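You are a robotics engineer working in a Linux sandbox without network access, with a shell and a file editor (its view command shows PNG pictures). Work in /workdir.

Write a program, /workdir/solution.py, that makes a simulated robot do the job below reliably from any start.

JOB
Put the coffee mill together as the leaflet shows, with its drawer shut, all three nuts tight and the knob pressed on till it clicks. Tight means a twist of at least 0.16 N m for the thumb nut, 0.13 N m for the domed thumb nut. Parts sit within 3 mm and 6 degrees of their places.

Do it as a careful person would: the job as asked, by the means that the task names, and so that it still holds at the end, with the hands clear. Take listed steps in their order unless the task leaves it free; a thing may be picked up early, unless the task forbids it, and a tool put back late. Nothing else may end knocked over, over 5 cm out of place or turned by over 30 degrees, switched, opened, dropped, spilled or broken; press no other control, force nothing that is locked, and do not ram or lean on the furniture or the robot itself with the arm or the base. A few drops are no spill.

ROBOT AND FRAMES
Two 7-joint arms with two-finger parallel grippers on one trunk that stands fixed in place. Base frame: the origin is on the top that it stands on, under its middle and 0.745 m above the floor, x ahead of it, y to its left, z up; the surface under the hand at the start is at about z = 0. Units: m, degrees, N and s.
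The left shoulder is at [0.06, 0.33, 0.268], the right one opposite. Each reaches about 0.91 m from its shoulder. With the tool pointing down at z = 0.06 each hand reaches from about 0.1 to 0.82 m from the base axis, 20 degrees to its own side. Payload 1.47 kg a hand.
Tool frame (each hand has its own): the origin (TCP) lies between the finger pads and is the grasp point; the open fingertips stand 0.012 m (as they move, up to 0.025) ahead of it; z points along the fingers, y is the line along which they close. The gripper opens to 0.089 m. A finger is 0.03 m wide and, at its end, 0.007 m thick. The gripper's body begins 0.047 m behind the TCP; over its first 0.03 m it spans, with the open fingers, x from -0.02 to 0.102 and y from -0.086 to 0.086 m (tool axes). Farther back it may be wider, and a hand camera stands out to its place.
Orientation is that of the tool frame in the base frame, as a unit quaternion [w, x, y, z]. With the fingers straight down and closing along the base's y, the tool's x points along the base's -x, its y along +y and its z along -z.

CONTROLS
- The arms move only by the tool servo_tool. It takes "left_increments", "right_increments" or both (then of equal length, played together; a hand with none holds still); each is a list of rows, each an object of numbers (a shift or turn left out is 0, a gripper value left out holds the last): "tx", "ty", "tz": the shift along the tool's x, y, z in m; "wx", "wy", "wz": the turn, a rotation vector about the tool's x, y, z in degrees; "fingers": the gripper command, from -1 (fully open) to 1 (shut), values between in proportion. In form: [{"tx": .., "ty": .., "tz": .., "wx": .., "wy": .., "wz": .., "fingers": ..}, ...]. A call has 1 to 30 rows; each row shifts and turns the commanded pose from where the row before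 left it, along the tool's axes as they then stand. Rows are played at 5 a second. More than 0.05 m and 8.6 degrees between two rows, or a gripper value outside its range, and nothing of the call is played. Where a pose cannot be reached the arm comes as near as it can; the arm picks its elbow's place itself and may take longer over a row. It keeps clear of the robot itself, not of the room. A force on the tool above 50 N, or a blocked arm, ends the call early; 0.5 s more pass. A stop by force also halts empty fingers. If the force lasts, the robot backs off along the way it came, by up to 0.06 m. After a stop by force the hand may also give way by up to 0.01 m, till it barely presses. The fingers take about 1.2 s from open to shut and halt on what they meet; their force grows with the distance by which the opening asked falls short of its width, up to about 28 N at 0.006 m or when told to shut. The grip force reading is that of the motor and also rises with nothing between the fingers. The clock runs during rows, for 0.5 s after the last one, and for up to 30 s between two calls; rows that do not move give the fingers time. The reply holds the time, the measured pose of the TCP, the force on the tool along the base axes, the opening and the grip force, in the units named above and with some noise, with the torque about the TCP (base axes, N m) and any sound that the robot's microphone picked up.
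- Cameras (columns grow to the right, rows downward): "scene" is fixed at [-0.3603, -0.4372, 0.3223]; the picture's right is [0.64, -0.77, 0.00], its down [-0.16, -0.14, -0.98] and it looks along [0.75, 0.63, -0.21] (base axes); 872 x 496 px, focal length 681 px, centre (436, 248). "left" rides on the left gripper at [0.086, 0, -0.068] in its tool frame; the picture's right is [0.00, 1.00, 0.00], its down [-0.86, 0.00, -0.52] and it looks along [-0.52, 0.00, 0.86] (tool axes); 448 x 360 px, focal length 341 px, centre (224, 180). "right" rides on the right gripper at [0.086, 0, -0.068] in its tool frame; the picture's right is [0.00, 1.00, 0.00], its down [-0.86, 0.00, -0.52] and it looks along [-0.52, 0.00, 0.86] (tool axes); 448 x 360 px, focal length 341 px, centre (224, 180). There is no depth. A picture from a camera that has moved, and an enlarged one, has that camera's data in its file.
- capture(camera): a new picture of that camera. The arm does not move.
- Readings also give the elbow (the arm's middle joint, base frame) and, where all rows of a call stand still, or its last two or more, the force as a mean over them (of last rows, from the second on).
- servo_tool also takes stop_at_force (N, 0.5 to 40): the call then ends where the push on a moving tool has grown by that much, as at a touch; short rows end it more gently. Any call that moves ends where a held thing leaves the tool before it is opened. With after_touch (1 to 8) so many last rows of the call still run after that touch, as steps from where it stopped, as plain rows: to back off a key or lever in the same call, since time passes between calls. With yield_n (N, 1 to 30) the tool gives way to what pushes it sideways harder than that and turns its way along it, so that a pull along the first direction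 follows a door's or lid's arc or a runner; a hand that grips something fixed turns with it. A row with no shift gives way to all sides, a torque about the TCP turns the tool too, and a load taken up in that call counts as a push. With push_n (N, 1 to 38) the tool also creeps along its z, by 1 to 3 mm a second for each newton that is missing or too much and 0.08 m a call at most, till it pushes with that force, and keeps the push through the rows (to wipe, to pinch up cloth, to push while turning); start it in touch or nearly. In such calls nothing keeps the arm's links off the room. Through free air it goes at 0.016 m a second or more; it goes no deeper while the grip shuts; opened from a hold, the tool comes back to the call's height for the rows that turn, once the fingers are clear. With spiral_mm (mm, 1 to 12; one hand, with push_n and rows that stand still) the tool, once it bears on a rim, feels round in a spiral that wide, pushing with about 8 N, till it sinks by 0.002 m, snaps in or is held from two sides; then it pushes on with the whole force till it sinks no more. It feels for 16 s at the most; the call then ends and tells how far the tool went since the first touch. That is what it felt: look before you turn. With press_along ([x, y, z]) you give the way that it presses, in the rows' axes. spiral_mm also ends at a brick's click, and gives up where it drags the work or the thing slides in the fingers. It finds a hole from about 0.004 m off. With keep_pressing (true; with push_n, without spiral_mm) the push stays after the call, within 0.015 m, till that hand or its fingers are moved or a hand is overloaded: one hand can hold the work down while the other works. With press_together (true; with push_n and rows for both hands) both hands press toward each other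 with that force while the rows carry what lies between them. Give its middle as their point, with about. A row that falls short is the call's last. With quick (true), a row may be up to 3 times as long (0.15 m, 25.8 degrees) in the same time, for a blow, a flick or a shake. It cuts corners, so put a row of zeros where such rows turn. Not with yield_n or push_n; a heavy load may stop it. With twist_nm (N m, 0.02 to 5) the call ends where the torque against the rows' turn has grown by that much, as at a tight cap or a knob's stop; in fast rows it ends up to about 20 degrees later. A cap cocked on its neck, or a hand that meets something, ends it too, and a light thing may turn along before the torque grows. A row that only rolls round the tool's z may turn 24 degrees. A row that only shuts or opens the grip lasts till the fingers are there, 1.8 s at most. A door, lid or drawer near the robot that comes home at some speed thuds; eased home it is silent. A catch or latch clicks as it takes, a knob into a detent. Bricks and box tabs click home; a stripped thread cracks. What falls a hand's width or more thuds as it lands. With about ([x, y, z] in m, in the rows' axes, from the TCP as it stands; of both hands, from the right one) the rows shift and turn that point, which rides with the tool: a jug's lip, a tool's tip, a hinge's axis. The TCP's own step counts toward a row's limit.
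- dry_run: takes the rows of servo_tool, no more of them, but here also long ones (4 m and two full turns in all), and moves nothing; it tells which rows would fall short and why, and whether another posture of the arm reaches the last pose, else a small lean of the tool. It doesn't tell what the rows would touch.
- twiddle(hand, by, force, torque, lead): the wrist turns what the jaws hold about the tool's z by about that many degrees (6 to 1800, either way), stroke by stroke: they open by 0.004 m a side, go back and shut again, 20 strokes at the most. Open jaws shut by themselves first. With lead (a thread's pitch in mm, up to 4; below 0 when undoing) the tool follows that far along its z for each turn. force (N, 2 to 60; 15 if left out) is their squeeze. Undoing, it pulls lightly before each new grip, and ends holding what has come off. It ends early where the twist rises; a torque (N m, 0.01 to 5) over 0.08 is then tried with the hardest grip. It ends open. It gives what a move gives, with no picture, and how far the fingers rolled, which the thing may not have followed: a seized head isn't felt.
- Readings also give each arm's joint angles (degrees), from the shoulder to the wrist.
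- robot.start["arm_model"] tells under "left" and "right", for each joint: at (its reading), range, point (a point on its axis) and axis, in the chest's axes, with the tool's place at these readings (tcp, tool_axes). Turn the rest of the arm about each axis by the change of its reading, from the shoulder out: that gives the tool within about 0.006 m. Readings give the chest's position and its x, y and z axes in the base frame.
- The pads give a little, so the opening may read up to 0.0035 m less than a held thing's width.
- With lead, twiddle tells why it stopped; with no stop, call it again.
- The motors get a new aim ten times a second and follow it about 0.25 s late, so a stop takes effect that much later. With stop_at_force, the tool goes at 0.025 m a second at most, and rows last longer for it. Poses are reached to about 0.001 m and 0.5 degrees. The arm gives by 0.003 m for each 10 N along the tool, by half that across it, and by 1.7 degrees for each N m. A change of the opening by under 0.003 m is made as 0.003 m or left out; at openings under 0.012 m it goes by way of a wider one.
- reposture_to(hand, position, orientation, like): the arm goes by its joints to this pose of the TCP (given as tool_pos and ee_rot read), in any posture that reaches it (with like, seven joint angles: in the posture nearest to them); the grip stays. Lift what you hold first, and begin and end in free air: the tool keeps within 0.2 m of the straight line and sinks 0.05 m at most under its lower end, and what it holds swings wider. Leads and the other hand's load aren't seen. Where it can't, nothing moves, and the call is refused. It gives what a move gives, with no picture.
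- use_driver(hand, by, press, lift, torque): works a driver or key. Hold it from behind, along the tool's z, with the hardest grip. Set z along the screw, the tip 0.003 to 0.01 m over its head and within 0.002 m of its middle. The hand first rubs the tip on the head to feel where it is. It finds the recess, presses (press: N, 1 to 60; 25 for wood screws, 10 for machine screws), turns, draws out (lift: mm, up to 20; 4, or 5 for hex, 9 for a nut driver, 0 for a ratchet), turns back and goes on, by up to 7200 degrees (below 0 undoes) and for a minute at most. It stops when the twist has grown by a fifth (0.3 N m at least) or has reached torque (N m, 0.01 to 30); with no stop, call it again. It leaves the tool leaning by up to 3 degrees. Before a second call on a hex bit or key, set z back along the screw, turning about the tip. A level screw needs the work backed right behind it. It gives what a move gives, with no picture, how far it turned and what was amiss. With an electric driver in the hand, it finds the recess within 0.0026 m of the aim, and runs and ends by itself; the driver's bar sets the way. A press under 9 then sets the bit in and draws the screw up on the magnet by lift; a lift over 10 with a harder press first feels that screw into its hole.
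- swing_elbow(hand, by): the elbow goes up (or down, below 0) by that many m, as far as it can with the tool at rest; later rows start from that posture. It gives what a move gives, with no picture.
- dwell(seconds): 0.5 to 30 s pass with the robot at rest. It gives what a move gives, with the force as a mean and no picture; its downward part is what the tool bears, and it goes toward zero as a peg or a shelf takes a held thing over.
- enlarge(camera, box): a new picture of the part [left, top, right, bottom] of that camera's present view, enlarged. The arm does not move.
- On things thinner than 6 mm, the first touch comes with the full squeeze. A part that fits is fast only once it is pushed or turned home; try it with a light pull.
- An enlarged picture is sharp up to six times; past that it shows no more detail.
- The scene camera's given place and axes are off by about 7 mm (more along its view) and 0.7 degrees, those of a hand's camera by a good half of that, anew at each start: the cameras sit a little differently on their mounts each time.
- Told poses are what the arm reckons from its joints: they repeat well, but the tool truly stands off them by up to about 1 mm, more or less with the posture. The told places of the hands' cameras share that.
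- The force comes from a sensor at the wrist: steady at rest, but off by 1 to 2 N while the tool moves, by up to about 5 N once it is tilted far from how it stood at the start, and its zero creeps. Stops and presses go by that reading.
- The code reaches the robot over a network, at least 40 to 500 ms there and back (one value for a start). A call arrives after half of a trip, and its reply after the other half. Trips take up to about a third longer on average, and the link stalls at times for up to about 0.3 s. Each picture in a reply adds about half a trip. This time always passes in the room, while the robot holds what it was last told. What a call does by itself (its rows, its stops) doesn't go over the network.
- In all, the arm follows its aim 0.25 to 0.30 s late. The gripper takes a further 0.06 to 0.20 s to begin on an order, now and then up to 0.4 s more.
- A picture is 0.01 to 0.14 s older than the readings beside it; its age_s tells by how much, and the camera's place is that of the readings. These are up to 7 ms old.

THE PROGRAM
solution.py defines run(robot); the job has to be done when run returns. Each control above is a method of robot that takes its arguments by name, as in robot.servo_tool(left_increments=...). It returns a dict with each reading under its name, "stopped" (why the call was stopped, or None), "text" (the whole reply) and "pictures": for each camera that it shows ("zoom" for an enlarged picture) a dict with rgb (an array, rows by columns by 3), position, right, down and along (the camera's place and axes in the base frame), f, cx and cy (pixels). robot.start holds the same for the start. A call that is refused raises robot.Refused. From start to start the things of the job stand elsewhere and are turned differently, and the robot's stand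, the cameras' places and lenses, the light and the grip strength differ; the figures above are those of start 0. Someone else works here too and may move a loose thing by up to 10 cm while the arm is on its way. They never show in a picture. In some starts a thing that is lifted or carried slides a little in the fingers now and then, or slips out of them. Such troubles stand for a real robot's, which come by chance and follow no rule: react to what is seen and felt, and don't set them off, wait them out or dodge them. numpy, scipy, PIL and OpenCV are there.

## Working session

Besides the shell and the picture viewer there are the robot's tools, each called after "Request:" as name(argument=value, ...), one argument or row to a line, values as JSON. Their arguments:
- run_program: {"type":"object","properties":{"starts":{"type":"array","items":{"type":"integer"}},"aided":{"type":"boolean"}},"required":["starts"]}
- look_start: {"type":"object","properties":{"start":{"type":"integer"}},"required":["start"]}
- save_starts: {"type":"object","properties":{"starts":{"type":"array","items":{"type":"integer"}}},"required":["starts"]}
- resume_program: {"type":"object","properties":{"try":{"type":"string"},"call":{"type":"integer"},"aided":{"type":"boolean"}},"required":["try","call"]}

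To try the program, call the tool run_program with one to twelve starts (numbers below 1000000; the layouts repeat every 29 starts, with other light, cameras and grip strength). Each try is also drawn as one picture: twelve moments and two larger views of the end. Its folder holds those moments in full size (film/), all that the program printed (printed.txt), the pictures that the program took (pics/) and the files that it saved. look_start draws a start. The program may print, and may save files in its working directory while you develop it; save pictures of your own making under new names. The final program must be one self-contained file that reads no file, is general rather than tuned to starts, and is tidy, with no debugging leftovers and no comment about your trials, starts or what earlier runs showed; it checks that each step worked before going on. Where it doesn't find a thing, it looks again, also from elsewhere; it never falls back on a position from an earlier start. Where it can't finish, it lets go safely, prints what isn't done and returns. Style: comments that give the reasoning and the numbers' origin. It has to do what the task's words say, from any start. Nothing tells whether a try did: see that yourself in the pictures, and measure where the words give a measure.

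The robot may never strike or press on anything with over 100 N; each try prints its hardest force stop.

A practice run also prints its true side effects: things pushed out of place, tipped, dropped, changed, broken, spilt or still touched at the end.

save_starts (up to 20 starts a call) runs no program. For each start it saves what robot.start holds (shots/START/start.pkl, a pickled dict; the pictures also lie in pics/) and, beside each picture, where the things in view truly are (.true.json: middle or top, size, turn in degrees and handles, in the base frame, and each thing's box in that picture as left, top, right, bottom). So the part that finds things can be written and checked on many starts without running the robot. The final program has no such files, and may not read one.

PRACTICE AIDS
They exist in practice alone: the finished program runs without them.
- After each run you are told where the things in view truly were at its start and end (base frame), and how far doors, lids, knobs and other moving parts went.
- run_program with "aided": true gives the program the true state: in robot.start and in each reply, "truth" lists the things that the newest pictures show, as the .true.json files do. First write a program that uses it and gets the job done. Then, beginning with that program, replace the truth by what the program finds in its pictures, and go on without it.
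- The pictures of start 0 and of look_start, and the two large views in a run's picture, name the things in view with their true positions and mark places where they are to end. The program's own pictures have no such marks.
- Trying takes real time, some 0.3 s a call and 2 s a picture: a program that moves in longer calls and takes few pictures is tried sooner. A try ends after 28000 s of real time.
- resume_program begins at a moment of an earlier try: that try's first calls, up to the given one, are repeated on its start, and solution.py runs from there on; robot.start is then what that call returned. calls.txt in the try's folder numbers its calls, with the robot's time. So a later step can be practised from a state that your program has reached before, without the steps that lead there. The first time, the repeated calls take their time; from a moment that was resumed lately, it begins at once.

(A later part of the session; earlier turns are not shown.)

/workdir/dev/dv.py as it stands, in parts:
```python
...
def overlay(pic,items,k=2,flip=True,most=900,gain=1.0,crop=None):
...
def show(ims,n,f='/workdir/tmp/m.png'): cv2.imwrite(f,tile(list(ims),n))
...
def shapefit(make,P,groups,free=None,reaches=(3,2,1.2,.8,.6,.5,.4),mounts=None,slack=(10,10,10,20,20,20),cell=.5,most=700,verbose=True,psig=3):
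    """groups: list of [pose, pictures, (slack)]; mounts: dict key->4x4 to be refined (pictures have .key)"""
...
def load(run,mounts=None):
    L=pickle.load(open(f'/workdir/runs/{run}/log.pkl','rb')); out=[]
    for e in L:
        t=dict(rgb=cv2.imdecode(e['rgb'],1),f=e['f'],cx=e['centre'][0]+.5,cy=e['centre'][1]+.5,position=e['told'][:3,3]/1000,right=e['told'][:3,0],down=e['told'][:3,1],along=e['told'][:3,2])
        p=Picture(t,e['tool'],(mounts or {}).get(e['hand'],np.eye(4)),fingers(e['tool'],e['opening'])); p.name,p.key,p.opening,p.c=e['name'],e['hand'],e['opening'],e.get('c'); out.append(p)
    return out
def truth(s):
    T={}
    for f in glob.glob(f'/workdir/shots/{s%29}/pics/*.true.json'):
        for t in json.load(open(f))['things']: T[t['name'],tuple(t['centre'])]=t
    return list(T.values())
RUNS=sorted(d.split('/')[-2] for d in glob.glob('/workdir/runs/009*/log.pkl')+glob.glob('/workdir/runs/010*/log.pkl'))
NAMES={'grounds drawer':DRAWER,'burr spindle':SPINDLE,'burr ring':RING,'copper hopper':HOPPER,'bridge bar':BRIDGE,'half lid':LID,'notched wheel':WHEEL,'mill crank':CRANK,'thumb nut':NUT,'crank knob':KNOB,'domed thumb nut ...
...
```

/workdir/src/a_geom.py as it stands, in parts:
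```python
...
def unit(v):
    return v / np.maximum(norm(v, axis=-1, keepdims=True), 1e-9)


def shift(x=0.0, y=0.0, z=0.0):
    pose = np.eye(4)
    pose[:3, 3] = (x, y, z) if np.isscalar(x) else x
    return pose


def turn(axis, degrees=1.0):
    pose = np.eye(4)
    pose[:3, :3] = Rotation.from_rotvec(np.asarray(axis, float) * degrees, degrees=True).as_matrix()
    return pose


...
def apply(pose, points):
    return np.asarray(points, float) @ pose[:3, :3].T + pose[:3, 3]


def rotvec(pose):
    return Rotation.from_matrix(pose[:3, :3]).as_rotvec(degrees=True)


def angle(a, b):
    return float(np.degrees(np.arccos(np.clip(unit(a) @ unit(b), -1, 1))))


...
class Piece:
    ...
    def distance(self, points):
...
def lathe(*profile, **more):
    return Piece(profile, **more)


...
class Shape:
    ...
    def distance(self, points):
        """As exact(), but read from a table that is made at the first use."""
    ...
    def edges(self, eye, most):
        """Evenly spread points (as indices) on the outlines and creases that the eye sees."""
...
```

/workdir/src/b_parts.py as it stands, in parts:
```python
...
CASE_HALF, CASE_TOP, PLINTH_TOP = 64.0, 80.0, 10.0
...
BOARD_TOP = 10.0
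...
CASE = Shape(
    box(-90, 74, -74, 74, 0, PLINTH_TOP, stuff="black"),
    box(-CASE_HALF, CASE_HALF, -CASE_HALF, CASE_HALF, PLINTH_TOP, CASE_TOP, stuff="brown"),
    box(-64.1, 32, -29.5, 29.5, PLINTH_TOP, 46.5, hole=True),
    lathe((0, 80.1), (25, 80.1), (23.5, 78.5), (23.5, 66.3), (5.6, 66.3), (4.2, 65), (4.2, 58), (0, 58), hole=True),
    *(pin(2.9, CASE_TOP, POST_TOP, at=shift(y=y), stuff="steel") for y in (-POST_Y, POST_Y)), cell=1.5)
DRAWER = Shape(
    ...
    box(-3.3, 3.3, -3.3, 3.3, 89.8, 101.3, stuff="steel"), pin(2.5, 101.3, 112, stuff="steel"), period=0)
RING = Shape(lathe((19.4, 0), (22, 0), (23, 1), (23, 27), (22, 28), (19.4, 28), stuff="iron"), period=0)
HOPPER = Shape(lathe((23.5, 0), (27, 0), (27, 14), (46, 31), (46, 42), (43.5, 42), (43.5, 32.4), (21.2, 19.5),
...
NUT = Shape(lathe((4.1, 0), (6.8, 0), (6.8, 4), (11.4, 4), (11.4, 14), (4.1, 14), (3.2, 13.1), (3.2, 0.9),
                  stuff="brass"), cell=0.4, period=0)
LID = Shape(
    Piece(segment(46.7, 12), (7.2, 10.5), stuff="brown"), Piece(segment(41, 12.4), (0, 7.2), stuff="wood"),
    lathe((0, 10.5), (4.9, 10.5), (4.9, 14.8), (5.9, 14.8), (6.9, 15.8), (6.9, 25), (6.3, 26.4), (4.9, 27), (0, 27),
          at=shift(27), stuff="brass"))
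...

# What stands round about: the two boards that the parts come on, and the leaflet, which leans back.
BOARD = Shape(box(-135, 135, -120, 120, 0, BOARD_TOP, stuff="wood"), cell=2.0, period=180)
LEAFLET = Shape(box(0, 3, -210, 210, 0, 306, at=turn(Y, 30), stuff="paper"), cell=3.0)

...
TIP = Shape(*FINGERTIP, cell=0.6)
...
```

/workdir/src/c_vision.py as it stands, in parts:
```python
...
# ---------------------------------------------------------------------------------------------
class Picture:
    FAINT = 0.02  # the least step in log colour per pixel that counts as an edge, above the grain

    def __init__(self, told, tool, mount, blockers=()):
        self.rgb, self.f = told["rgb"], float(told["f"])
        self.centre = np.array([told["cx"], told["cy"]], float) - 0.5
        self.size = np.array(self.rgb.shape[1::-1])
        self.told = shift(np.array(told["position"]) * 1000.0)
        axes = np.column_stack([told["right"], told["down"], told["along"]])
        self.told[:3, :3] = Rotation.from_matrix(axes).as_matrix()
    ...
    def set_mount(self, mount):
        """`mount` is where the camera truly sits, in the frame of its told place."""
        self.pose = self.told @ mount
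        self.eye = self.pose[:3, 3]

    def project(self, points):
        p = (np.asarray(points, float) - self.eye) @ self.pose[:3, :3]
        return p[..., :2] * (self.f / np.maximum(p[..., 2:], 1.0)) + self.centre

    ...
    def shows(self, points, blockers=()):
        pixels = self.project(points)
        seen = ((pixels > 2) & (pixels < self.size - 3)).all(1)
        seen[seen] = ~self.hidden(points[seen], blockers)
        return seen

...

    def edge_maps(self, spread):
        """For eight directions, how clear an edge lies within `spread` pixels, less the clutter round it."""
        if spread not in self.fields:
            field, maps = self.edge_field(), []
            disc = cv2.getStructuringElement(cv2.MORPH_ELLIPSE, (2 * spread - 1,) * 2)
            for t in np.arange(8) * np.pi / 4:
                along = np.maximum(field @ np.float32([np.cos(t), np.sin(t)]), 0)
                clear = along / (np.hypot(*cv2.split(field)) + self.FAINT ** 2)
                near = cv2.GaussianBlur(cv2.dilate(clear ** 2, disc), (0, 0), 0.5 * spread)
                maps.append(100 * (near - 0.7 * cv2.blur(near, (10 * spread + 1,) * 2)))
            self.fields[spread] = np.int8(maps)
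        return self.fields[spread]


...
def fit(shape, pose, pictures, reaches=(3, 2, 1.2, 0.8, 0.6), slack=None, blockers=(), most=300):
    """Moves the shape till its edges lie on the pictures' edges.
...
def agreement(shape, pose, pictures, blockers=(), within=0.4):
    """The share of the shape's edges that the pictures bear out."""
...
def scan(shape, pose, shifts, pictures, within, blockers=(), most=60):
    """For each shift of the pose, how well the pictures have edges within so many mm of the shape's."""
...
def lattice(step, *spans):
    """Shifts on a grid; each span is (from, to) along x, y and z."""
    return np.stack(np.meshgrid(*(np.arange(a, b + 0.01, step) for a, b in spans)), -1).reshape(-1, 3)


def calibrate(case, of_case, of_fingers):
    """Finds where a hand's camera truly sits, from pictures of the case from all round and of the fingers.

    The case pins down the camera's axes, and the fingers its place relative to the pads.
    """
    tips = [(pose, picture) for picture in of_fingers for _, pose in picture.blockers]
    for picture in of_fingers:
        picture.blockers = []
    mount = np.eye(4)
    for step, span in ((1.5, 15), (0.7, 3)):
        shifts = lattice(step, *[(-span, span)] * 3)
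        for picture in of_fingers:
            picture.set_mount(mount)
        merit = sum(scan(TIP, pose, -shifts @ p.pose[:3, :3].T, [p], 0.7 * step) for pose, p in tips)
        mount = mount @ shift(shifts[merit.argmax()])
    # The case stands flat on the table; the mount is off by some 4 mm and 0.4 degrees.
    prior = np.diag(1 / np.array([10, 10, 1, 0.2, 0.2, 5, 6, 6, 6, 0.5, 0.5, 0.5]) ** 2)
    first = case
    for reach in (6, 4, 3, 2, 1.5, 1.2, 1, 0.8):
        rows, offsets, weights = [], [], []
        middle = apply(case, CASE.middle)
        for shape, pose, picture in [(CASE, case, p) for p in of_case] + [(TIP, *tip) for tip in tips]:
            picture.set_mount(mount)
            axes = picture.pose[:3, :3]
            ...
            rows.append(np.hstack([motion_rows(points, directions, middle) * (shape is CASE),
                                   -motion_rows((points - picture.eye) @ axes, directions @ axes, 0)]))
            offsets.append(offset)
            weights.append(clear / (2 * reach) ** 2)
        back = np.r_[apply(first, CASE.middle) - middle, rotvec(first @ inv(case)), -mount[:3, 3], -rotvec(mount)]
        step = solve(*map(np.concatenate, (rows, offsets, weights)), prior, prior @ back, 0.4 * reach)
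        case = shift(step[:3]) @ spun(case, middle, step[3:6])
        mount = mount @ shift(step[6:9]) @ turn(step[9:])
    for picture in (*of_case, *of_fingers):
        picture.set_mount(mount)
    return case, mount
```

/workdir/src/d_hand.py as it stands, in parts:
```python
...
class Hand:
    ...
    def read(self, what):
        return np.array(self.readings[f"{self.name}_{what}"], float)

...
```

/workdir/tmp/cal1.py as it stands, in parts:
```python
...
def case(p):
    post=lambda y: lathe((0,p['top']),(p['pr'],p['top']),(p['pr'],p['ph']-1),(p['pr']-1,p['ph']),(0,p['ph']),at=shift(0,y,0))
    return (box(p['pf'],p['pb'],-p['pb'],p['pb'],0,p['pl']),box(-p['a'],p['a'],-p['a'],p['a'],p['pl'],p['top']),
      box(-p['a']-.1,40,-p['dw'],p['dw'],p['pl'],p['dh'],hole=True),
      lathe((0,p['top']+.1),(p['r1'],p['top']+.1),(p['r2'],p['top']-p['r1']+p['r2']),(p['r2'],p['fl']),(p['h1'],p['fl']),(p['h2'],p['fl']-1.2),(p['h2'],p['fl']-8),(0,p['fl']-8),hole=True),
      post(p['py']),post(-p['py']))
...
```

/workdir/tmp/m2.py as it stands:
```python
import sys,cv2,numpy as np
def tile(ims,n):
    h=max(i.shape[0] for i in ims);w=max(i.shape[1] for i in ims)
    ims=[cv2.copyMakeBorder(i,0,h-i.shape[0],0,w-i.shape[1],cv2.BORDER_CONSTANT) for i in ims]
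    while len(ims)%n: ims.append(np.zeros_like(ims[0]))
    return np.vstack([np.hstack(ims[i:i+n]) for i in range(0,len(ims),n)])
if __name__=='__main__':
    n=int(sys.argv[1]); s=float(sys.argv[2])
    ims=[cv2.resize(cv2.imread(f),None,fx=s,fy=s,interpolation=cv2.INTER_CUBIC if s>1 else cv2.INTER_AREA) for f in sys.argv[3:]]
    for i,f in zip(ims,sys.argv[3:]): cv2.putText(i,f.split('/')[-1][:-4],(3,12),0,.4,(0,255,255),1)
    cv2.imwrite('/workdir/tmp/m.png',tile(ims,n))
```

View /workdir/tmp/m.png

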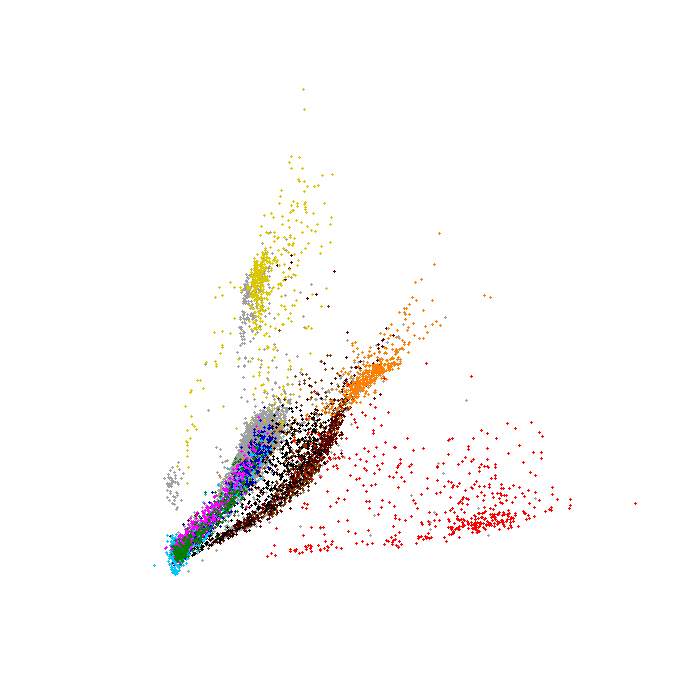

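```bash
cd /workdir; python3 - <<'E'
s=open('/workdir/src/b_parts.py').read()
s=s.replace('stuff="iron"','stuff="steel"').replace('stuff="black"','stuff="steel"').replace('stuff="paper"','stuff="steel"').replace('stuff="steel"','stuff="grey"')
a=s.index('# What stands round about'); b=s.index('LEAFLET =')
s=s[:a]+'''# What stands round about: two boards that the parts come on, one with a holder and one with two
# battens, and the leaflet, which leans back.
SLAB = box(-120, 120, -135, 135, 0, BOARD_TOP, stuff="wood")
BOARD = Shape(SLAB, cell=2.0, period=180)
BOARDS = (Shape(SLAB, lathe((4.3, 10), (18, 10), (18, 26), (4.3, 26), at=shift(75, -65), stuff="wood"), cell=1.5),
          Shape(SLAB, *(box(10, 50, y - 3, y + 3, 10, 18, stuff="wood") for y in (-30, 30)), cell=1.5))
'''+s[b:]
open('/workdir/src/b_parts.py','w').write(s)
E
cat > tmp/b1.py <<'E'
import sys; sys.path.insert(0,'/workdir/dev')
from dv import *
MM=pickle.load(open('tmp/mounts.pkl','rb'));CC=pickle.load(open('tmp/cases.pkl','rb')); LL=pickle.load(open('tmp/labels.pkl','rb'))
G={'hopper board':[],'crank board':[],'mill leaflet':[]}
for r in RUNS:
    P=[p for p in load(r,MM[r]) if p.name=='survey']
    for p in P: p.blockers+=[(CASE,CC[r])]+[(NAMES[n],T) for n,T,a in LL[r]]
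    for t in truth(int(r.split('start')[1])):
        if t['name'] in G and len(G[t['name']])<4:
            T=shift(t['centre'][0]*1000,t['centre'][1]*1000,0)@turn(Z,t['yaw']+90)
            if 'leaf' in t['name']: T=T@shift(-96)
            G[t['name']].append([T,P,(3,3,.2,.05,.05,1)])
kw=dict(cell=1.5,reaches=(6,4,3,2,1.5,1.2,1),most=900)
slab=lambda P:box(-P['a'],P['a'],-P['b'],P['b'],0,P['h'])
_,S1=shapefit(lambda P:[slab(P),lathe((P['i'],P['h']),(P['r'],P['h']),(P['r'],P['t']),(P['i'],P['t']),at=shift(P['x'],P['y']))],dict(a=120,b=135,h=10,r=18,i=4.3,t=26,x=75,y=-65),G['hopper board'],**kw)
_,S2=shapefit(lambda P:[slab(P)]+[box(P['x0'],P['x1'],s*P['y']-P['w'],s*P['y']+P['w'],P['h'],P['t']) for s in(-1,1)],dict(a=120,b=135,h=10,x0=10,x1=50,y=30,w=3,t=18),G['crank board'],**kw)
_,S3=shapefit(lambda P:[box(0,3,-P['b'],P['b'],P['z'],306,at=turn(Y,P['t']))],dict(b=210,t=30,z=0),G['mill leaflet'],**kw)
def best(g,S,c): 
    c=apply(g[0],c); p=min(g[1],key=lambda p:norm(p.project(c)-[224,140])); return overlay(p,[(S,g[0])],1.2,most=2500)
show([best(G['hopper board'][0],S1,[40,-40,0]),best(G['crank board'][0],S2,[30,0,0]),best(G['mill leaflet'][0],S3,[0,-200,0])],3)
E
python3 tmp/b1.py
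```

```text
{'a': 122.81, 'b': 138.33, 'h': 0.27, 'r': 19.64, 'i': 4.5, 't': 26.55, 'x': 73.38, 'y': -65.32}
median resid 0.411 clear 0.38
 pose [350.03 309.89   0.01] [-0.   -0.    0.77]
 pose [351.48 310.15  -0.02] [ 0.    0.   -0.26]
 pose [351.1  309.     0.01] [-0.   -0.    0.07]
 pose [351.78 310.21  -0.  ] [ 0.    0.   -0.18]
{'a': 118.9, 'b': 136.42, 'h': 12.3, 'x0': 10.08, 'x1': 50.0, 'y': 29.86, 'w': 3.78, 't': 18.76}
median resid 0.695 clear 0.25
 pose [301.38 -29.71   0.  ] [ 0.   -0.    0.29]
 pose [ 350.62 -130.81   -0.01] [0.   0.   0.08]
 pose [ 300.31 -180.23   -0.  ] [0.   0.   0.14]
 pose [ 350.52 -129.72    0.01] [ 0. -0. -0.]
{'b': 209.95, 't': 27.35, 'z': 3.92}
median resid 0.28 clear 0.98
 pose [533.5  209.98  -0.01] [-0.    0.    0.11]
 pose [517.2  214.29  -0.  ] [-0.    0.    1.16]
 pose [532.83 237.37   0.01] [ 0.    0.   -1.27]
 pose [532.76 209.53   0.02] [-0.    0.    0.06]
```

View /workdir/tmp/m.png

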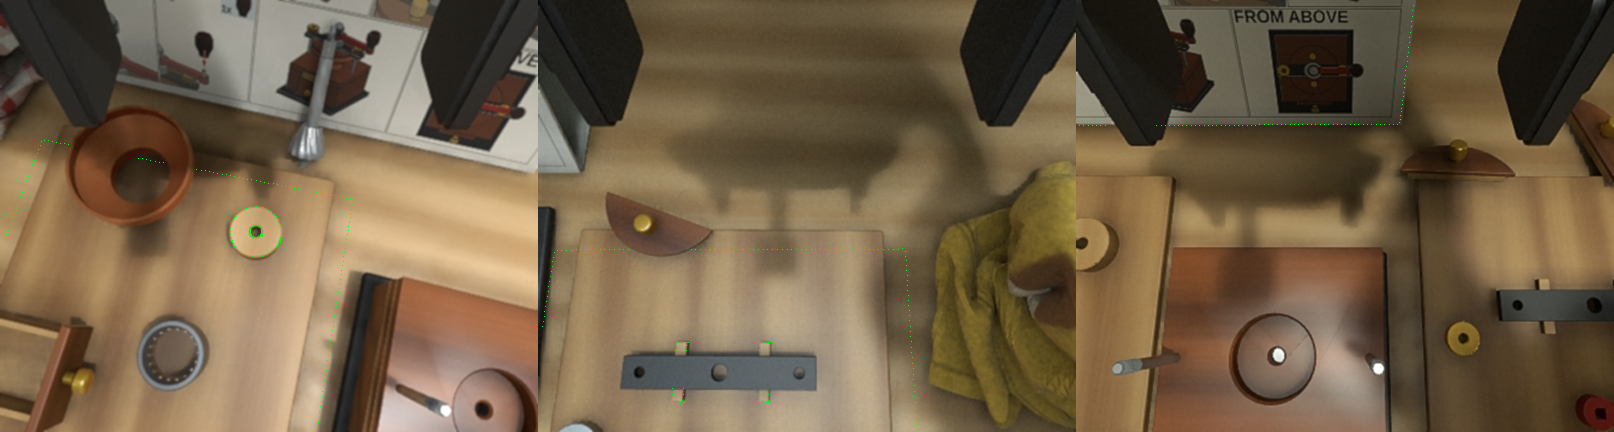

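```bash
cd /workdir; sed -i 's/a=120,b=135/a=135,b=120/g; s/dict(b=210,t=30,z=0)/dict(b=210,t=27,z=2)/' tmp/b1.py; python3 tmp/b1.py | grep -v pose
```

```text
{'a': 134.47, 'b': 118.67, 'h': 9.17, 'r': 19.66, 'i': 4.5, 't': 26.47, 'x': 74.87, 'y': -64.81}
median resid 0.362 clear 0.95
{'a': 134.51, 'b': 119.26, 'h': 11.82, 'x0': 9.7, 'x1': 49.59, 'y': 29.81, 'w': 3.95, 't': 18.81}
median resid 0.423 clear 0.93
{'b': 209.95, 't': 27.35, 'z': 3.92}
median resid 0.28 clear 0.98
```

```bash
cd /workdir; python3 - <<'E'
s=open('/workdir/src/b_parts.py').read()
s=s.replace('box(-120, 120, -135, 135,','box(-135, 135, -120, 120,').replace('(4.3, 10), (18, 10), (18, 26), (4.3, 26)','(4.5, 10), (19.8, 10), (19.8, 26), (4.5, 26)').replace('y - 3, y + 3','y - 4, y + 4')
s=s.replace('box(0, 3, -210, 210, 0, 306, at=turn(Y, 30)','box(0, 3, -210, 210, 3, 300, at=turn(Y, 27.3)')
open('/workdir/src/b_parts.py','w').write(s)
s=open('/workdir/src/c_vision.py').read()
s=s.replace('''class Picture:
''','''# Log colour (brightness, red less green, green less blue) as measured against the table's wood,
# which takes out the light and the camera's cast: the mean, then the spread.  Glare draws every
# colour toward grey, hence the second, paler entries.
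COLOURS = (("wood", (-0.2, 0.0, 0.0), (0.5, 0.04, 0.06)),
           ("grey", (-0.3, -0.19, -0.27), (0.7, 0.06, 0.08)),
           ("brown", (-0.55, 0.19, 0.0), (0.45, 0.06, 0.1)), ("brown", (-0.15, 0.05, -0.15), (0.3, 0.06, 0.05)),
           ("brass", (-0.3, 0.04, 0.48), (0.5, 0.08, 0.16)),
           ("copper", (-0.6, 0.34, 0.22), (0.4, 0.08, 0.08)),
           ("red", (-0.5, 0.58, -0.17), (0.5, 0.18, 0.09)),
           ("ebony", (-1.2, 0.07, -0.08), (0.25, 0.08, 0.08)))
STUFFS = list(dict.fromkeys(name for name, _, _ in COLOURS))


def log_colour(rgb):
    r, g, b = cv2.split(np.log(cv2.GaussianBlur(rgb.astype(np.float32), (0, 0), 1.0) + 10))
    return np.dstack([(r + g + b) / 3, r - g, g - b])


def wood_colour(pictures):
    """Most of what the survey shows is wood, apart from the fingers in the lowest third."""
    return np.median(np.concatenate([log_colour(p.rgb)[:220:4, ::4].reshape(-1, 3) for p in pictures]), axis=0)


class Picture:
''')
s=s.replace('''    def edge_maps(self''','''    def stuff_at(self, points):
        """For each point, how likely its pixel shows each of the STUFFS."""
        if "stuff" not in self.fields:
            colour = log_colour(self.rgb) - self.wood
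            odds = np.zeros(colour.shape[:2] + (len(STUFFS),), np.float32)
            for name, mean, spread in COLOURS:
                off = (colour - np.float32(mean)) / np.float32(spread)
                odds[..., STUFFS.index(name)] += np.exp(-0.5 * (off * off).sum(-1))
            self.fields["stuff"] = np.uint8(255 * odds / (odds.sum(-1, keepdims=True) + 0.003))
        u, v = np.clip(np.rint(self.project(points)), 0, self.size - 1).astype(int).T
        return self.fields["stuff"][v, u] / 255

    def edge_maps(self''')
s+='''

def colour_match(shape, pose, pictures, blockers=()):
    """The share of the shape's faces that the pictures show in the right colour.  Wood proves nothing."""
    index = np.flatnonzero(shape.stuff != "wood")
    index = index[::len(index) // 400 + 1]
    normals = shape.facing[index] @ pose[:3, :3].T
    points = apply(pose, shape.skin[index]) + shape.cell * normals
    stuff = np.array([STUFFS.index(name) for name in shape.stuff[index]])
    right = total = 0.0
    for picture in pictures:
        weight = np.maximum((unit(picture.eye - points) * normals).sum(1), 0)
        weight *= picture.shows(points, [(shape, pose), *blockers])
        right += weight @ picture.stuff_at(points)[np.arange(len(points)), stuff]
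        total += weight.sum()
    return right / max(total, 1.0)
'''
open('/workdir/src/c_vision.py','w').write(s)
E
cat > src/e_find.py <<'E'
# ---------------------------------------------------------------------------------------------
# Finding things: colour suggests spots, a scan of the edges suggests poses there, and the pose
# that the pictures bear out best after fitting is taken.
# ---------------------------------------------------------------------------------------------
TABLE = ((60, 660), (-540, 660))  # the x and y that are searched: what the two hands reach
GRID = 4.0


def best_views(pictures, point, blockers, count=4):
    """The pictures that show the point unhidden and most centrally."""
    around = point + 12.0 * np.array([X, -X, Y, -Y, Z])
    ranked = [(-p.shows(around, blockers).sum() + norm((p.project(point) - p.size / 2) / p.size), p) for p in pictures]
    return [p for rank, p in sorted(ranked, key=lambda r: r[0])[:count] if rank < -1]


def stuff_maps(pictures, height, blockers):
    """What the pictures say each cell of the table is made of, if it lies at that height."""
    xs, ys = (np.arange(a, b, GRID) for a, b in TABLE)
    points = np.stack(np.meshgrid(xs, ys, height, indexing="ij"), -1).reshape(-1, 3)
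    total, count = np.zeros((len(points), len(STUFFS)), np.float32), np.full(len(points), 0.5, np.float32)
    for picture in pictures:
        seen = picture.shows(points, blockers)
        total[seen] += picture.stuff_at(points[seen])
        count[seen] += 1
    return (total / count[:, None]).reshape(len(xs), len(ys), -1)


def anchor(shape):
    """The middle of a shape's coloured faces, which is what the maps show of it."""
    return shape.skin[shape.stuff != "wood"].mean(0)


def spots(shape, levels, count):
    """Where the maps hold the shape's colours, in its size, with other colours round about."""
    half = int(shape.radius / GRID) + 8
    coloured, merit = shape.stuff != "wood", 0
    for spin in np.arange(0, shape.period or 1, 15):
        flat = apply(turn(Z, spin), shape.skin - anchor(shape))[:, :2]
        i, j = np.clip(np.rint(flat / GRID).astype(int) + half, 0, 2 * half).T
        stencils = {}
        for stuff in set(shape.stuff[coloured]):
            inside = np.zeros((2 * half + 1,) * 2, np.float32)
            inside[i[shape.stuff == stuff], j[shape.stuff == stuff]] = 1
            around = cv2.dilate(inside, np.ones((9, 9))) - cv2.dilate(inside, np.ones((3, 3)))
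            stencils[STUFFS.index(stuff)] = np.sqrt(inside.sum()) * (inside / inside.sum() - around / around.sum())
        for maps in levels:
            merit = np.maximum(merit, sum(cv2.filter2D(maps[..., k], -1, s) for k, s in stencils.items()))
    peaks = np.argwhere((merit == ndimage.maximum_filter(merit, 9)) & (merit > 0.1 * merit.max()))
    peaks = peaks[np.argsort(-merit[tuple(peaks.T)])[:count]]
    return peaks * GRID + [TABLE[0][0], TABLE[1][0]]


def attitudes(shape, least, most):
    """The ways a shape may be turned, with its axis between so many degrees off the vertical."""
    step = np.clip(560 / shape.radius, 6, 24)  # about 10 mm at its far end
    spins = np.arange(0, shape.period, step) if shape.period else [0]
    tilt_step = 20 if shape.period else step
    for tilt in np.linspace(least, most, int(np.ceil((most - least) / tilt_step)) + 1):
        count = max(1, round(360 * np.sin(np.radians(tilt)) / tilt_step))
        for bearing, spin in itertools.product(np.arange(count) * 360 / count, spins):
            yield turn(Z, bearing) @ turn(Y, tilt) @ turn(Z, spin - bearing)


def lowest(shape, pose):
    return float((shape.points @ pose[2, :3]).min() + pose[2, 3])


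def tilt_of(pose):
    return angle(pose[:3, 2], Z)


def guesses(shape, spot, pictures, tilts, blockers, reach=15.0, heights=(0, 19), count=4):
    """The likeliest poses of a shape that rests near the spot, on the table or on a board."""
    within = np.clip(shape.radius / 16, 1.8, 5)
    shifts = lattice(1.4 * within, (-reach, reach), (-reach, reach), heights)
    found = []
    for pose in attitudes(shape, *tilts):
        x, y, _ = apply(pose, anchor(shape))
        pose = shift(spot[0] - x, spot[1] - y, -lowest(shape, pose)) @ pose
        merit = scan(shape, pose, shifts, pictures, within, blockers)
        found.append((merit.max(), shift(shifts[merit.argmax()]) @ pose))
    found.sort(key=lambda f: -f[0])
    return [pose for _, pose in found[:count]]


def belief(shape, pose, pictures, blockers):
    """How well edges and colours bear a pose out: true ones get over 0.5, false ones well under."""
    if lowest(shape, pose) < -4:
        return 0.0
    colour = min(1.0, colour_match(shape, pose, pictures, blockers) / 0.4)
    return agreement(shape, pose, pictures, blockers) * colour


def settle(shape, poses, pictures, blockers, slack=None):
    """Fits the shape from each of the poses, and gives the best belief with its pose."""
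    reaches = (5, 3.5) * (shape.radius > 40) + (2.5, 2, 1.5, 1.2, 0.8, 0.6)
    fitted = [fit(shape, pose, pictures, reaches, slack, blockers) for pose in poses]
    return max(((belief(shape, pose, pictures, blockers), pose) for pose in fitted), key=lambda f: f[0])


FLAT = (10, 10, 1, 0.2, 0.2, 10)  # slack for what stands flat on the table


def find_case(pictures):
    found = []
    for spot in spots(CASE, [stuff_maps(pictures, CASE_TOP, ())], 3):
        views = best_views(pictures, np.r_[spot, CASE_TOP], ())
        found.append(settle(CASE, guesses(CASE, spot, views, (0, 0), (), 28, (0, 0), 8), views, (), FLAT))
    return max(found, key=lambda f: f[0], default=(0.0, None))


def find_flat(shape, pictures, blockers, spins, count):
    """For big things that colour doesn't give away: scans the whole table for their edges."""
    shifts = lattice(10, *((a - 360, b - 360) for a, b in TABLE), (0, 0))
    poses = [shift(360, 360) @ turn(Z, spin) for spin in spins]
    merit = np.array([scan(shape, pose, shifts, pictures, 6, most=80) for pose in poses])
    for _ in range(count):
        turned, moved = np.unravel_index(merit.argmax(), merit.shape)
        merit[:, norm(shifts - shifts[moved], axis=1) < 30] = -1
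        yield fit(shape, shift(shifts[moved]) @ poses[turned], pictures, (9, 6, 4, 3, 2), FLAT, blockers)
E
cat > tmp/fd.py <<'E'
import sys; sys.path.insert(0,'/workdir/dev')
from dv import *
MM=pickle.load(open('tmp/mounts.pkl','rb'));CC=pickle.load(open('tmp/cases.pkl','rb')); LL=pickle.load(open('tmp/labels.pkl','rb'))
def survey(r,cal=True):
    P=[p for p in load(r,MM[r] if cal else None) if p.name=='survey']
    for h in('left','right'):
        Q=[p for p in P if p.key==h]; w=wood_colour(Q)
        for p in Q: p.wood=w
    return P
if __name__=='__main__':
  for r in RUNS:
    t0=time.time(); P=survey(r,False); out=[]
    for h in('left','right'):
        b,T=find_case([p for p in P if p.key==h]); e=inv(CC[r])@T; out+=[round(b,2),e[:2,3].round(),round(rotvec(e)[2])]
    t1=time.time(); P=survey(r); B=[(CASE,CC[r])]
    print(r[4:],*out,round(t1-t0,1),end=' | ')
    for T in find_flat(LEAFLET,P,B,range(-24,25,3),2): print(T[:2,3].round(),round(rotvec(T)[2]),round(agreement(LEAFLET,T,P,B),2),round(colour_match(LEAFLET,T,P,B),2),end=' ')
    print(round(time.time()-t1,1),end=' | '); t1=time.time()
    for T in find_flat(BOARD,P,B,range(-90,90,5),3): print(T[:2,3].round(),round(rotvec(T)[2]),round(agreement(BOARD,T,P,B,1),2),end=' ')
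    print(round(time.time()-t1,1))
E
python3 tmp/fd.py
```

```text
Traceback (most recent call last):
  File "/workdir/tmp/fd.py", line 14, in <module>
    b,T=find_case([p for p in P if p.key==h]); e=inv(CC[r])@T; out+=[round(b,2),e[:2,3].round(),round(rotvec(e)[2])]
        ~~~~~~~~~^^^^^^^^^^^^^^^^^^^^^^^^^^^^
  File "/workdir/src/e_find.py", line 108, in find_case
    found.append(settle(CASE, guesses(CASE, spot, views, (0, 0), (), 28, (0, 0), 8), views, (), FLAT))
                 ~~~~~~^^^^^^^^^^^^^^^^^^^^^^^^^^^^^^^^^^^^^^^^^^^^^^^^^^^^^^^^^^^^^^^^^^^^^^^^^^^^^^
  File "/workdir/src/e_find.py", line 96, in settle
    reaches = (5, 3.5) * (shape.radius > 40) + (2.5, 2, 1.5, 1.2, 0.8, 0.6)
              ~~~~~~~~~^~~~~~~~~~~~~~~~~~~~~
TypeError: can't multiply sequence by non-int of type 'numpy.bool'
```

```bash
cd /workdir; sed -i 's/reaches = (5, 3.5) \* (shape.radius > 40) + (2.5, 2, 1.5, 1.2, 0.8, 0.6)/reaches = (5, 3.5, 2.5, 2, 1.5, 1.2, 0.8, 0.6)[0 if shape.radius > 40 else 2:]/' src/e_find.py; python3 tmp/fd.py
```

```text
start0 0.51 [ 1. -8.] 0 0.12 [ -76. -653.] -63 4.7 | [485. 310.] 0 0.72 0.73 [488. 358.] -1 0.35 0.73 4.6 | [300. 411.] 0 0.71 [303. -30.] 0 0.6 [348. 411.] 0 0.52 6.8Traceback (most recent call last):
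  File "/workdir/tmp/fd.py", line 14, in <module>
    b,T=find_case([p for p in P if p.key==h]); e=inv(CC[r])@T; out+=[round(b,2),e[:2,3].round(),round(rotvec(e)[2])]
        ~~~~~~~~~^^^^^^^^^^^^^^^^^^^^^^^^^^^^
  File "/workdir/src/e_find.py", line 108, in find_case
    found.append(settle(CASE, guesses(CASE, spot, views, (0, 0), (), 28, (0, 0), 8), views, (), FLAT))
                 ~~~~~~^^^^^^^^^^^^^^^^^^^^^^^^^^^^^^^^^^^^^^^^^^^^^^^^^^^^^^^^^^^^^^^^^^^^^^^^^^^^^^
  File "/workdir/src/e_find.py", line 97, in settle
    fitted = [fit(shape, pose, pictures, reaches, slack, blockers) for pose in poses]
              ~~~^^^^^^^^^^^^^^^^^^^^^^^^^^^^^^^^^^^^^^^^^^^^^^^^^
  File "/workdir/src/c_vision.py", line 185, in fit
    points, directions, offsets, clear = map(np.concatenate, zip(*found))
    ^^^^^^^^^^^^^^^^^^^^^^^^^^^^^^^^^^
ValueError: not enough values to unpack (expected 4, got 0)
```

```bash
cd /workdir; python3 - <<'E'
s=open('/workdir/src/c_vision.py').read()
a=s.index('def calibrate('); b=s.index('    # The case stands flat')
s=s[:a]+'''def rough_mount(tips):
    """Where a hand's camera sits to a millimetre or two, from pictures of its fingers (pose, picture)."""
    mount = np.eye(4)
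    for step, span in ((1.5, 15), (0.7, 3)):
        shifts = lattice(step, *[(-span, span)] * 3)
        merit = 0
        for pose, picture in tips:
            picture.set_mount(mount)
            merit += scan(TIP, pose, -shifts @ picture.pose[:3, :3].T, [picture], 0.7 * step)
        mount = mount @ shift(shifts[merit.argmax()])
    return mount


def calibrate(mount, case, of_case, tips):
    """Refines the mount: views of the case from all round pin down its axes, the fingers its place."""
'''+s[b:]
s=s.replace('''    for picture in (*of_case, *of_fingers):
        picture.set_mount(mount)
    return case, mount''','''    for picture in of_case:
        picture.set_mount(mount)
    return case, mount''')
open('/workdir/src/c_vision.py','w').write(s)
s=open('/workdir/src/e_find.py').read()
s=s[:s.index('def find_case')]+'''def find_flat(shape, pictures, blockers, spins, count):
    """For big things that colour doesn't give away: scans the whole table for their edges."""
    shifts = lattice(11, *((a - 360, b - 360) for a, b in TABLE), (0, 0))
    poses = [shift(360, 360) @ turn(Z, spin) for spin in spins]
    merit = np.array([scan(shape, pose, shifts, pictures, 7, most=50) for pose in poses])
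    for _ in range(count):
        turned, moved = np.unravel_index(merit.argmax(), merit.shape)
        merit[:, norm(shifts - shifts[moved], axis=1) < 30] = -1
        yield fit(shape, shift(shifts[moved]) @ poses[turned], pictures, (9, 6, 4, 3, 2), FLAT, blockers)


class Thing:
    def __init__(self, name, shape, pose=None):
        self.name, self.shape, self.pose = name, shape, pose

    @property
    def middle(self):
        return apply(self.pose, self.shape.middle)


class Scene:
    SURE, LIKELY = 0.58, 0.4  # beliefs that end a search, and that are worth a closer look

    def __init__(self, parts):
        self.case, self.leaflet = Thing("case", CASE), Thing("leaflet", LEAFLET)
        self.parts, self.boards, self.fixtures = parts, [], []

    def blockers(self, *but):
        things = (self.case, self.leaflet, *self.fixtures, *self.parts)
        return [(t.shape, t.pose) for t in things if t.pose is not None and t not in but]

    def solids(self, *but):
        return self.blockers(*but) + [(t.shape, t.pose) for t in self.boards]

    def find_case(self, pictures):
        best = (self.LIKELY, None)
        for spot in spots(CASE, [stuff_maps(pictures, CASE_TOP, ())], 4):
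            views = best_views(pictures, np.r_[spot, CASE_TOP], (), 5)
            if views and best[0] < self.SURE:
                poses = guesses(CASE, spot, views, (0, 0), (), 28, (0, 0), 8)
                best = max(best, settle(CASE, poses, views, (), FLAT), key=lambda f: f[0])
        self.case.pose = best[1]

    def find_surroundings(self, pictures):
        blockers = self.blockers(self.leaflet)
        poses = find_flat(LEAFLET, pictures, blockers, range(-24, 25, 3), 4)
        sure, pose = settle(LEAFLET, poses, pictures, blockers, FLAT)
        self.leaflet.pose = pose if sure > 0.3 else None
        self.boards = []
        for pose in find_flat(BOARD, pictures, blockers, range(-90, 90, 6), 5):
            apart = all(norm(pose[:2, 3] - board.pose[:2, 3]) > 235 for board in self.boards)
            if apart and agreement(BOARD, pose, pictures, blockers, 1.0) > 0.3:
                # What stands on a board tells which of the two it is, and which way round.
                kinds = [(top, pose @ turn(Z, spin)) for top in (HOLDER, BATTENS) for spin in (0, 180)]
                top, pose = max(kinds, key=lambda kind: agreement(*kind, pictures, blockers, 1.5))
                self.boards += [Thing("board", BOARD, pose), Thing("stand", top, pose)]

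    def recognise(self, part, places, pictures_of, sure):
        """The best pose of the part at any of these spots.  Upright ways are tried first."""
        shape, blockers = part.shape, self.blockers(part)
        best = (0.0, None)
        for tilts in ((0, 180),) if shape.radius < 30 else ((0, 0), (10, 40), (50, 180)):
            for spot in places[:len(places) if tilts[0] == 0 else 2]:
                views = pictures_of(spot)
                if not views:
                    continue
                found = settle(shape, guesses(shape, spot, views, tilts, blockers), views, blockers)
                if found[0] > best[0] and overlap(shape, found[1], blockers) < 4:
                    best = found
                if best[0] > sure:
                    return best
        return best

    def find_parts(self, pictures):
        """Looks for all parts whose place isn't known, the big and plain ones first."""
        heights = (8, 20, 32)
        levels = [stuff_maps(pictures, height, self.blockers()) for height in heights]
        cells = np.stack(np.meshgrid(*(np.arange(a, b, GRID) for a, b in TABLE), 0, indexing="ij"), -1)
        for part in sorted((p for p in self.parts if p.pose is None), key=lambda p: -p.shape.radius):
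            def pictures_of(spot):
                return best_views(pictures, np.r_[spot, 20], self.blockers())
            sure, pose = self.recognise(part, spots(part.shape, levels, 6), pictures_of, self.SURE)
            part.sure = sure
            if sure > self.LIKELY:
                part.pose = pose
                for maps, height in zip(levels, heights):
                    maps[part.shape.distance(apply(inv(pose), cells[:, :, 0] + height * Z)) < 7] = 0


def overlap(shape, pose, solids):
    """How deep the shape would reach into other things."""
    points = apply(pose, shape.skin)
    return -min((other.distance(apply(inv(at), points)).min() for other, at in solids), default=0.0)
'''
open('/workdir/src/e_find.py','w').write(s)
s=open('/workdir/src/b_parts.py').read()
a=s.index('SLAB ='); b=s.index('LEAFLET =')
s=s[:a]+'''BOARD = Shape(box(-135, 135, -120, 120, 0, BOARD_TOP, stuff="wood"), cell=2.0)
HOLDER = Shape(lathe((4.5, 10), (19.8, 10), (19.8, 26), (4.5, 26), at=shift(75, -65), stuff="wood"))
BATTENS = Shape(*(box(10, 50, y - 4, y + 4, 10, 18, stuff="wood") for y in (-30, 30)))
'''+s[b:]
open('/workdir/src/b_parts.py','w').write(s)
E
cat > tmp/fd.py <<'E'
import sys; sys.path.insert(0,'/workdir/dev')
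from dv import *
MM=pickle.load(open('tmp/mounts.pkl','rb'));CC=pickle.load(open('tmp/cases.pkl','rb')); LL=pickle.load(open('tmp/labels.pkl','rb'))
def survey(r,cal=True):
    P=[p for p in load(r,MM[r] if cal else {h:shift(m[:3,3]) for h,m in MM[r].items()}) if p.name=='survey']
    for h in('left','right'):
        Q=[p for p in P if p.key==h]; w=wood_colour(Q)
        for p in Q: p.wood=w
    return P
if __name__=='__main__':
  for r in RUNS[int(sys.argv[1])::2]:
    sc=Scene([Thing(n,s) for n,s in NAMES.items() for _ in range(2 if s in(LID,NUT) else 1)])
    t0=time.time(); sc.find_case(survey(r,False)); e=inv(CC[r])@sc.case.pose; t1=time.time(); sc.case.pose=CC[r]
    P=survey(r); sc.find_surroundings(P); t2=time.time(); sc.find_parts(P); t3=time.time()
    out=[]
    for p in sc.parts:
        c=[(norm(apply(T,p.shape.middle)-p.middle),angle(T[:3,2],p.pose[:3,2])) for n,T,a in LL[r] if n==p.name] if p.pose is not None else [(-1,-1)]
        d,a=min(c,default=(-2,-2)); out.append(f"{p.name.split()[-1][:4]} {p.sure:.2f}"+('' if 0<=d<2 and a<5 else f' **{d:.0f}/{a:.0f}**'))
    print(r[4:],e[:2,3].round(),round(rotvec(e)[2]),sc.leaflet.pose[:2,3].round(),[(*b.pose[:2,3].round().astype(int).tolist(),round(rotvec(b.pose)[2]),b.shape is HOLDER) for b in sc.boards[1::2]],f'{t1-t0:.0f},{t2-t1:.0f},{t3-t2:.0f}s','|'.join(out))
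E
export OMP_NUM_THREADS=1 OPENBLAS_NUM_THREADS=1; python3 tmp/fd.py 0 > tmp/o0 2>&1 & python3 tmp/fd.py 1 > tmp/o1 2>&1; wait; cat tmp/o0 tmp/o1
```

```text
start0 [ 0. -2.] 0 [485. 310.] [(300, 411, 0, True), (303, -30, 0, False), (622, 219, -180, True), (290, 650, 0, True)] 3,9,20s draw 0.76|spin 0.37 **-1/-1**|ring 0.76|hopp 0.68|bar 0.71|lid 0.78|lid 0.72 **2/1**|whee 0.72 **1/176**|cran 0.67|nut 0.83|nut 0.75 **1/8**|knob 0.61|nut 0.76
start1 [ 1. -2.] 0 [476. 110.] [(287, 261, -4, True), (301, -180, 0, False), (589, 193, 94, False)] 3,7,24s draw 0.76|spin 0.40 **249/4**|ring 0.74|hopp 0.70|bar 0.77|lid 0.74 **2/1**|lid 0.82|whee 0.66 **401/100**|cran 0.71|nut 0.83 **2/6**|nut 0.70|knob 0.67|nut 0.68 **2/6**
start19 [-1. -3.] 0 [534. 237.] [(350, 312, 0, True), (655, 158, -91, True)] 4,8,28s draw 0.65|spin 0.41 **363/74**|ring 0.66|hopp 0.59|bar 0.86 **3/0**|lid 0.72 **2/9**|lid 0.66 **3/4**|whee 0.55 **80/63**|cran 0.74|nut 0.79 **2/2**|nut 0.76 **2/6**|knob 0.74 **4/6**|nut 0.73
start25 [-1. -1.] 0 [529. 216.] [(350, 310, 0, True), (351, -132, 0, False), (646, 132, -91, False)] 2,8,22s draw 0.76|spin 0.43 **220/27**|ring 0.75|hopp 0.73|bar 0.86 **2/1**|lid 0.73|lid 0.73|whee 0.82 **1/179**|cran 0.75 **3/3**|nut 0.79|nut 0.69 **2/6**|knob 0.69|nut 0.80
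start27 [-1.  2.] 0 [534. 199.] [(350, 310, 0, True), (350, -132, 0, False)] 3,7,20s draw 0.81|spin 0.46 **229/20**|ring 0.79|hopp 0.71|bar 0.82|lid 0.76|lid 0.80|whee 0.78 **1/179**|cran 0.72|nut 0.83|nut 0.63 **363/134**|knob 0.67 **2/8**|nut 0.75
start2 [1. 1.] 0 [534. 210.] [(349, 310, 0, True), (655, 131, -91, False), (351, -131, 0, False)] 5,8,22s draw 0.81|spin 0.37 **-1/-1**|ring 0.77|hopp 0.70|bar 0.83|lid 0.78|lid 0.62 **6/47**|whee 0.82 **1/178**|cran 0.70|nut 0.83|nut 0.78 **2/175**|knob 0.68|nut 0.74 **8/179**
start14 [ 2. -0.] 0 [518. 214.] [(349, 311, 0, True), (655, 123, 180, False), (351, -131, 0, False)] 2,7,22s draw 0.79|spin 0.35 **-1/-1**|ring 0.75|hopp 0.69|bar 0.82 **4/11**|lid 0.77|lid 0.77|whee 0.80 **1/178**|cran 0.75|nut 0.80|nut 0.80 **1/6**|knob 0.71|nut 0.56 **4/90**
start23 [2. 1.] 0 [534. 218.] [(350, 310, 0, True), (657, 133, -90, True), (350, -131, 0, False)] 3,8,21s draw 0.76|spin 0.45 **218/29**|ring 0.72|hopp 0.71|bar 0.62 **250/21**|lid 0.78|lid 0.77|whee 0.79|cran 0.75|nut 0.86|nut 0.86|knob 0.64 **-2/-2**|nut 0.49 **158/157**
start26 [1. 0.] 0 [533. 219.] [(349, 311, 0, True), (656, 134, -90, False), (350, -130, 0, False), (314, 560, -85, True)] 2,8,20s draw 0.69|spin 0.34 **-1/-1**|ring 0.71|hopp 0.68|bar 0.88|lid 0.74|lid 0.84|whee 0.82|cran 0.74|nut 0.77|nut 0.83|knob 0.72|nut 0.81
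start9 [-1. -1.] 0 [522.  99.] [(350, 311, 0, True), (350, -131, 0, False), (656, 142, -1, False)] 5,8,23s draw 0.78|spin 0.34 **-1/-1**|ring 0.76|hopp 0.70|bar 0.85 **2/0**|lid 0.74 **3/2**|lid 0.71|whee 0.73|cran 0.69 **3/4**|nut 0.75|nut 0.78|knob 0.66 **2/6**|nut 0.75 **2/7**
```

```bash
cd /workdir; cat > tmp/fd2.py <<'E'
import sys; sys.path.insert(0,'/workdir/tmp')
from fd import *
ims=[]
for r in RUNS[:5]:
    P=survey(r); B=[(CASE,CC[r])]
    T=[T for n,T,a in LL[r] if n=='burr spindle'][0]; c=apply(T,anchor(SPINDLE))
    lv=[stuff_maps(P,h,B+[(NAMES[n],T) for n,T,a in LL[r] if NAMES[n] in(DRAWER,HOPPER,BRIDGE)]) for h in(8,20,32)]
    s=spots(SPINDLE,lv,12); d=norm(s-c[:2],axis=1); V=best_views(P,np.r_[c[:2],20],B)
    f=fit(SPINDLE,T,V,(1.5,1,.8)); print(r,'rank',d.argmin(),d.min().round(),agreement(SPINDLE,f,V,B),colour_match(SPINDLE,f,V,B),anchor(SPINDLE))
    for p in V[:2]: ims.append(overlay(p,[(SPINDLE,f)],3,most=100,crop=(c,70,300)))
show(ims,5)
# confusions on close-ups
for r in RUNS[:4]:
    P=load(r,MM[r]); W={h:wood_colour([p for p in P if p.name=='survey' and p.key==h]) for h in('left','right')}
    for p in P: p.wood=W[p.key]
    B=[(CASE,CC[r])]; row=[]
    for n,T,a in LL[r]:
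        S=NAMES[n]; c=apply(T,S.middle); pics=[p for p in P if p.c is not None and norm(p.c-c)<6]
        o=[]
        for S2,n2 in((WHEEL,'whe'),(DOME,'dom'),(NUT,'nut'),(RING,'rin'),(KNOB,'kno')):
            if S2 is S: continue
            o.append((settle(S2,guesses(S2,c,pics,(0,180),B,count=2),pics,B)[0],n2))
        row.append(f"{n.split()[-1][:4]} {belief(S,T,pics,B):.2f} c{colour_match(S,T,pics,B):.2f} ({max(o)[1]} {max(o)[0]:.2f})")
    print('|'.join(row))
E
python3 tmp/fd2.py
```

```text
009_start0 rank 9 22.0 0.577688093051024 0.8035804471784801 [-0.   -0.   42.02]
009_start2 rank 2 69.0 0.7883183241885672 0.32899963248396435 [-0.   -0.   42.02]
010_start1 rank 3 165.0 0.7233555870052559 0.46403609764808457 [-0.   -0.   42.02]
010_start14 rank 9 156.0 0.8246637810415739 0.4182630447213108 [-0.   -0.   42.02]
010_start19 rank 10 151.0 0.649465783764145 0.9022456506618687 [-0.   -0.   42.02]
draw 0.67 c0.63 (kno 0.09)|spin 0.65 c0.70 (dom 0.48)|ring 0.71 c0.40 (kno 0.49)|hopp 0.72 c0.81 (kno 0.15)|bar 0.77 c0.74 (dom 0.33)|lid 0.86 c0.62 (nut 0.29)|lid 0.84 c0.75 (nut 0.30)|whee 0.01 c0.01 (dom 0.32)|cran 0.60 c0.73 (kno 0.05)|nut 0.86 c0.82 (kno 0.05)|nut 0.85 c0.91 (kno 0.05)|knob 0.82 c0.47 (dom 0.13)|nut 0.87 c0.67 (whe 0.08)
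draw 0.74 c0.42 (kno 0.30)|spin 0.44 c0.24 (dom 0.21)|ring 0.82 c0.40 (kno 0.47)|hopp 0.78 c0.79 (kno 0.37)|bar 0.79 c0.75 (rin 0.33)|lid 0.74 c0.62 (nut 0.30)|lid 0.72 c0.52 (kno 0.35)|whee 0.02 c0.01 (dom 0.33)|cran 0.70 c0.71 (kno 0.06)|nut 0.92 c0.83 (kno 0.05)|nut 0.89 c0.92 (kno 0.03)|knob 0.82 c0.58 (whe 0.20)|nut 0.85 c0.59 (whe 0.30)
draw 0.75 c0.48 (kno 0.03)|spin 0.61 c0.36 (dom 0.38)|ring 0.82 c0.41 (kno 0.50)|hopp 0.76 c0.78 (kno 0.18)|bar 0.83 c0.75 (rin 0.35)|lid 0.70 c0.73 (nut 0.31)|lid 0.71 c0.68 (nut 0.29)|whee 0.00 c0.00 (dom 0.31)|cran 0.67 c0.72 (kno 0.02)|nut 0.91 c0.86 (kno 0.04)|nut 0.86 c0.91 (kno 0.03)|knob 0.80 c0.53 (whe 0.22)|nut 0.87 c0.62 (whe 0.27)
draw 0.75 c0.49 (nut 0.18)|spin 0.74 c0.45 (whe 0.40)|ring 0.80 c0.44 (kno 0.47)|hopp 0.75 c0.80 (kno 0.25)|bar 0.53 c0.76 (rin 0.36)|lid 0.72 c0.75 (nut 0.38)|lid 0.76 c0.72 (nut 0.38)|whee 0.09 c0.04 (dom 0.39)|cran 0.65 c0.72 (nut 0.03)|nut 0.89 c0.84 (kno 0.04)|nut 0.90 c0.91 (kno 0.01)|knob 0.77 c0.57 (whe 0.23)|nut 0.85 c0.71 (rin 0.18)
```

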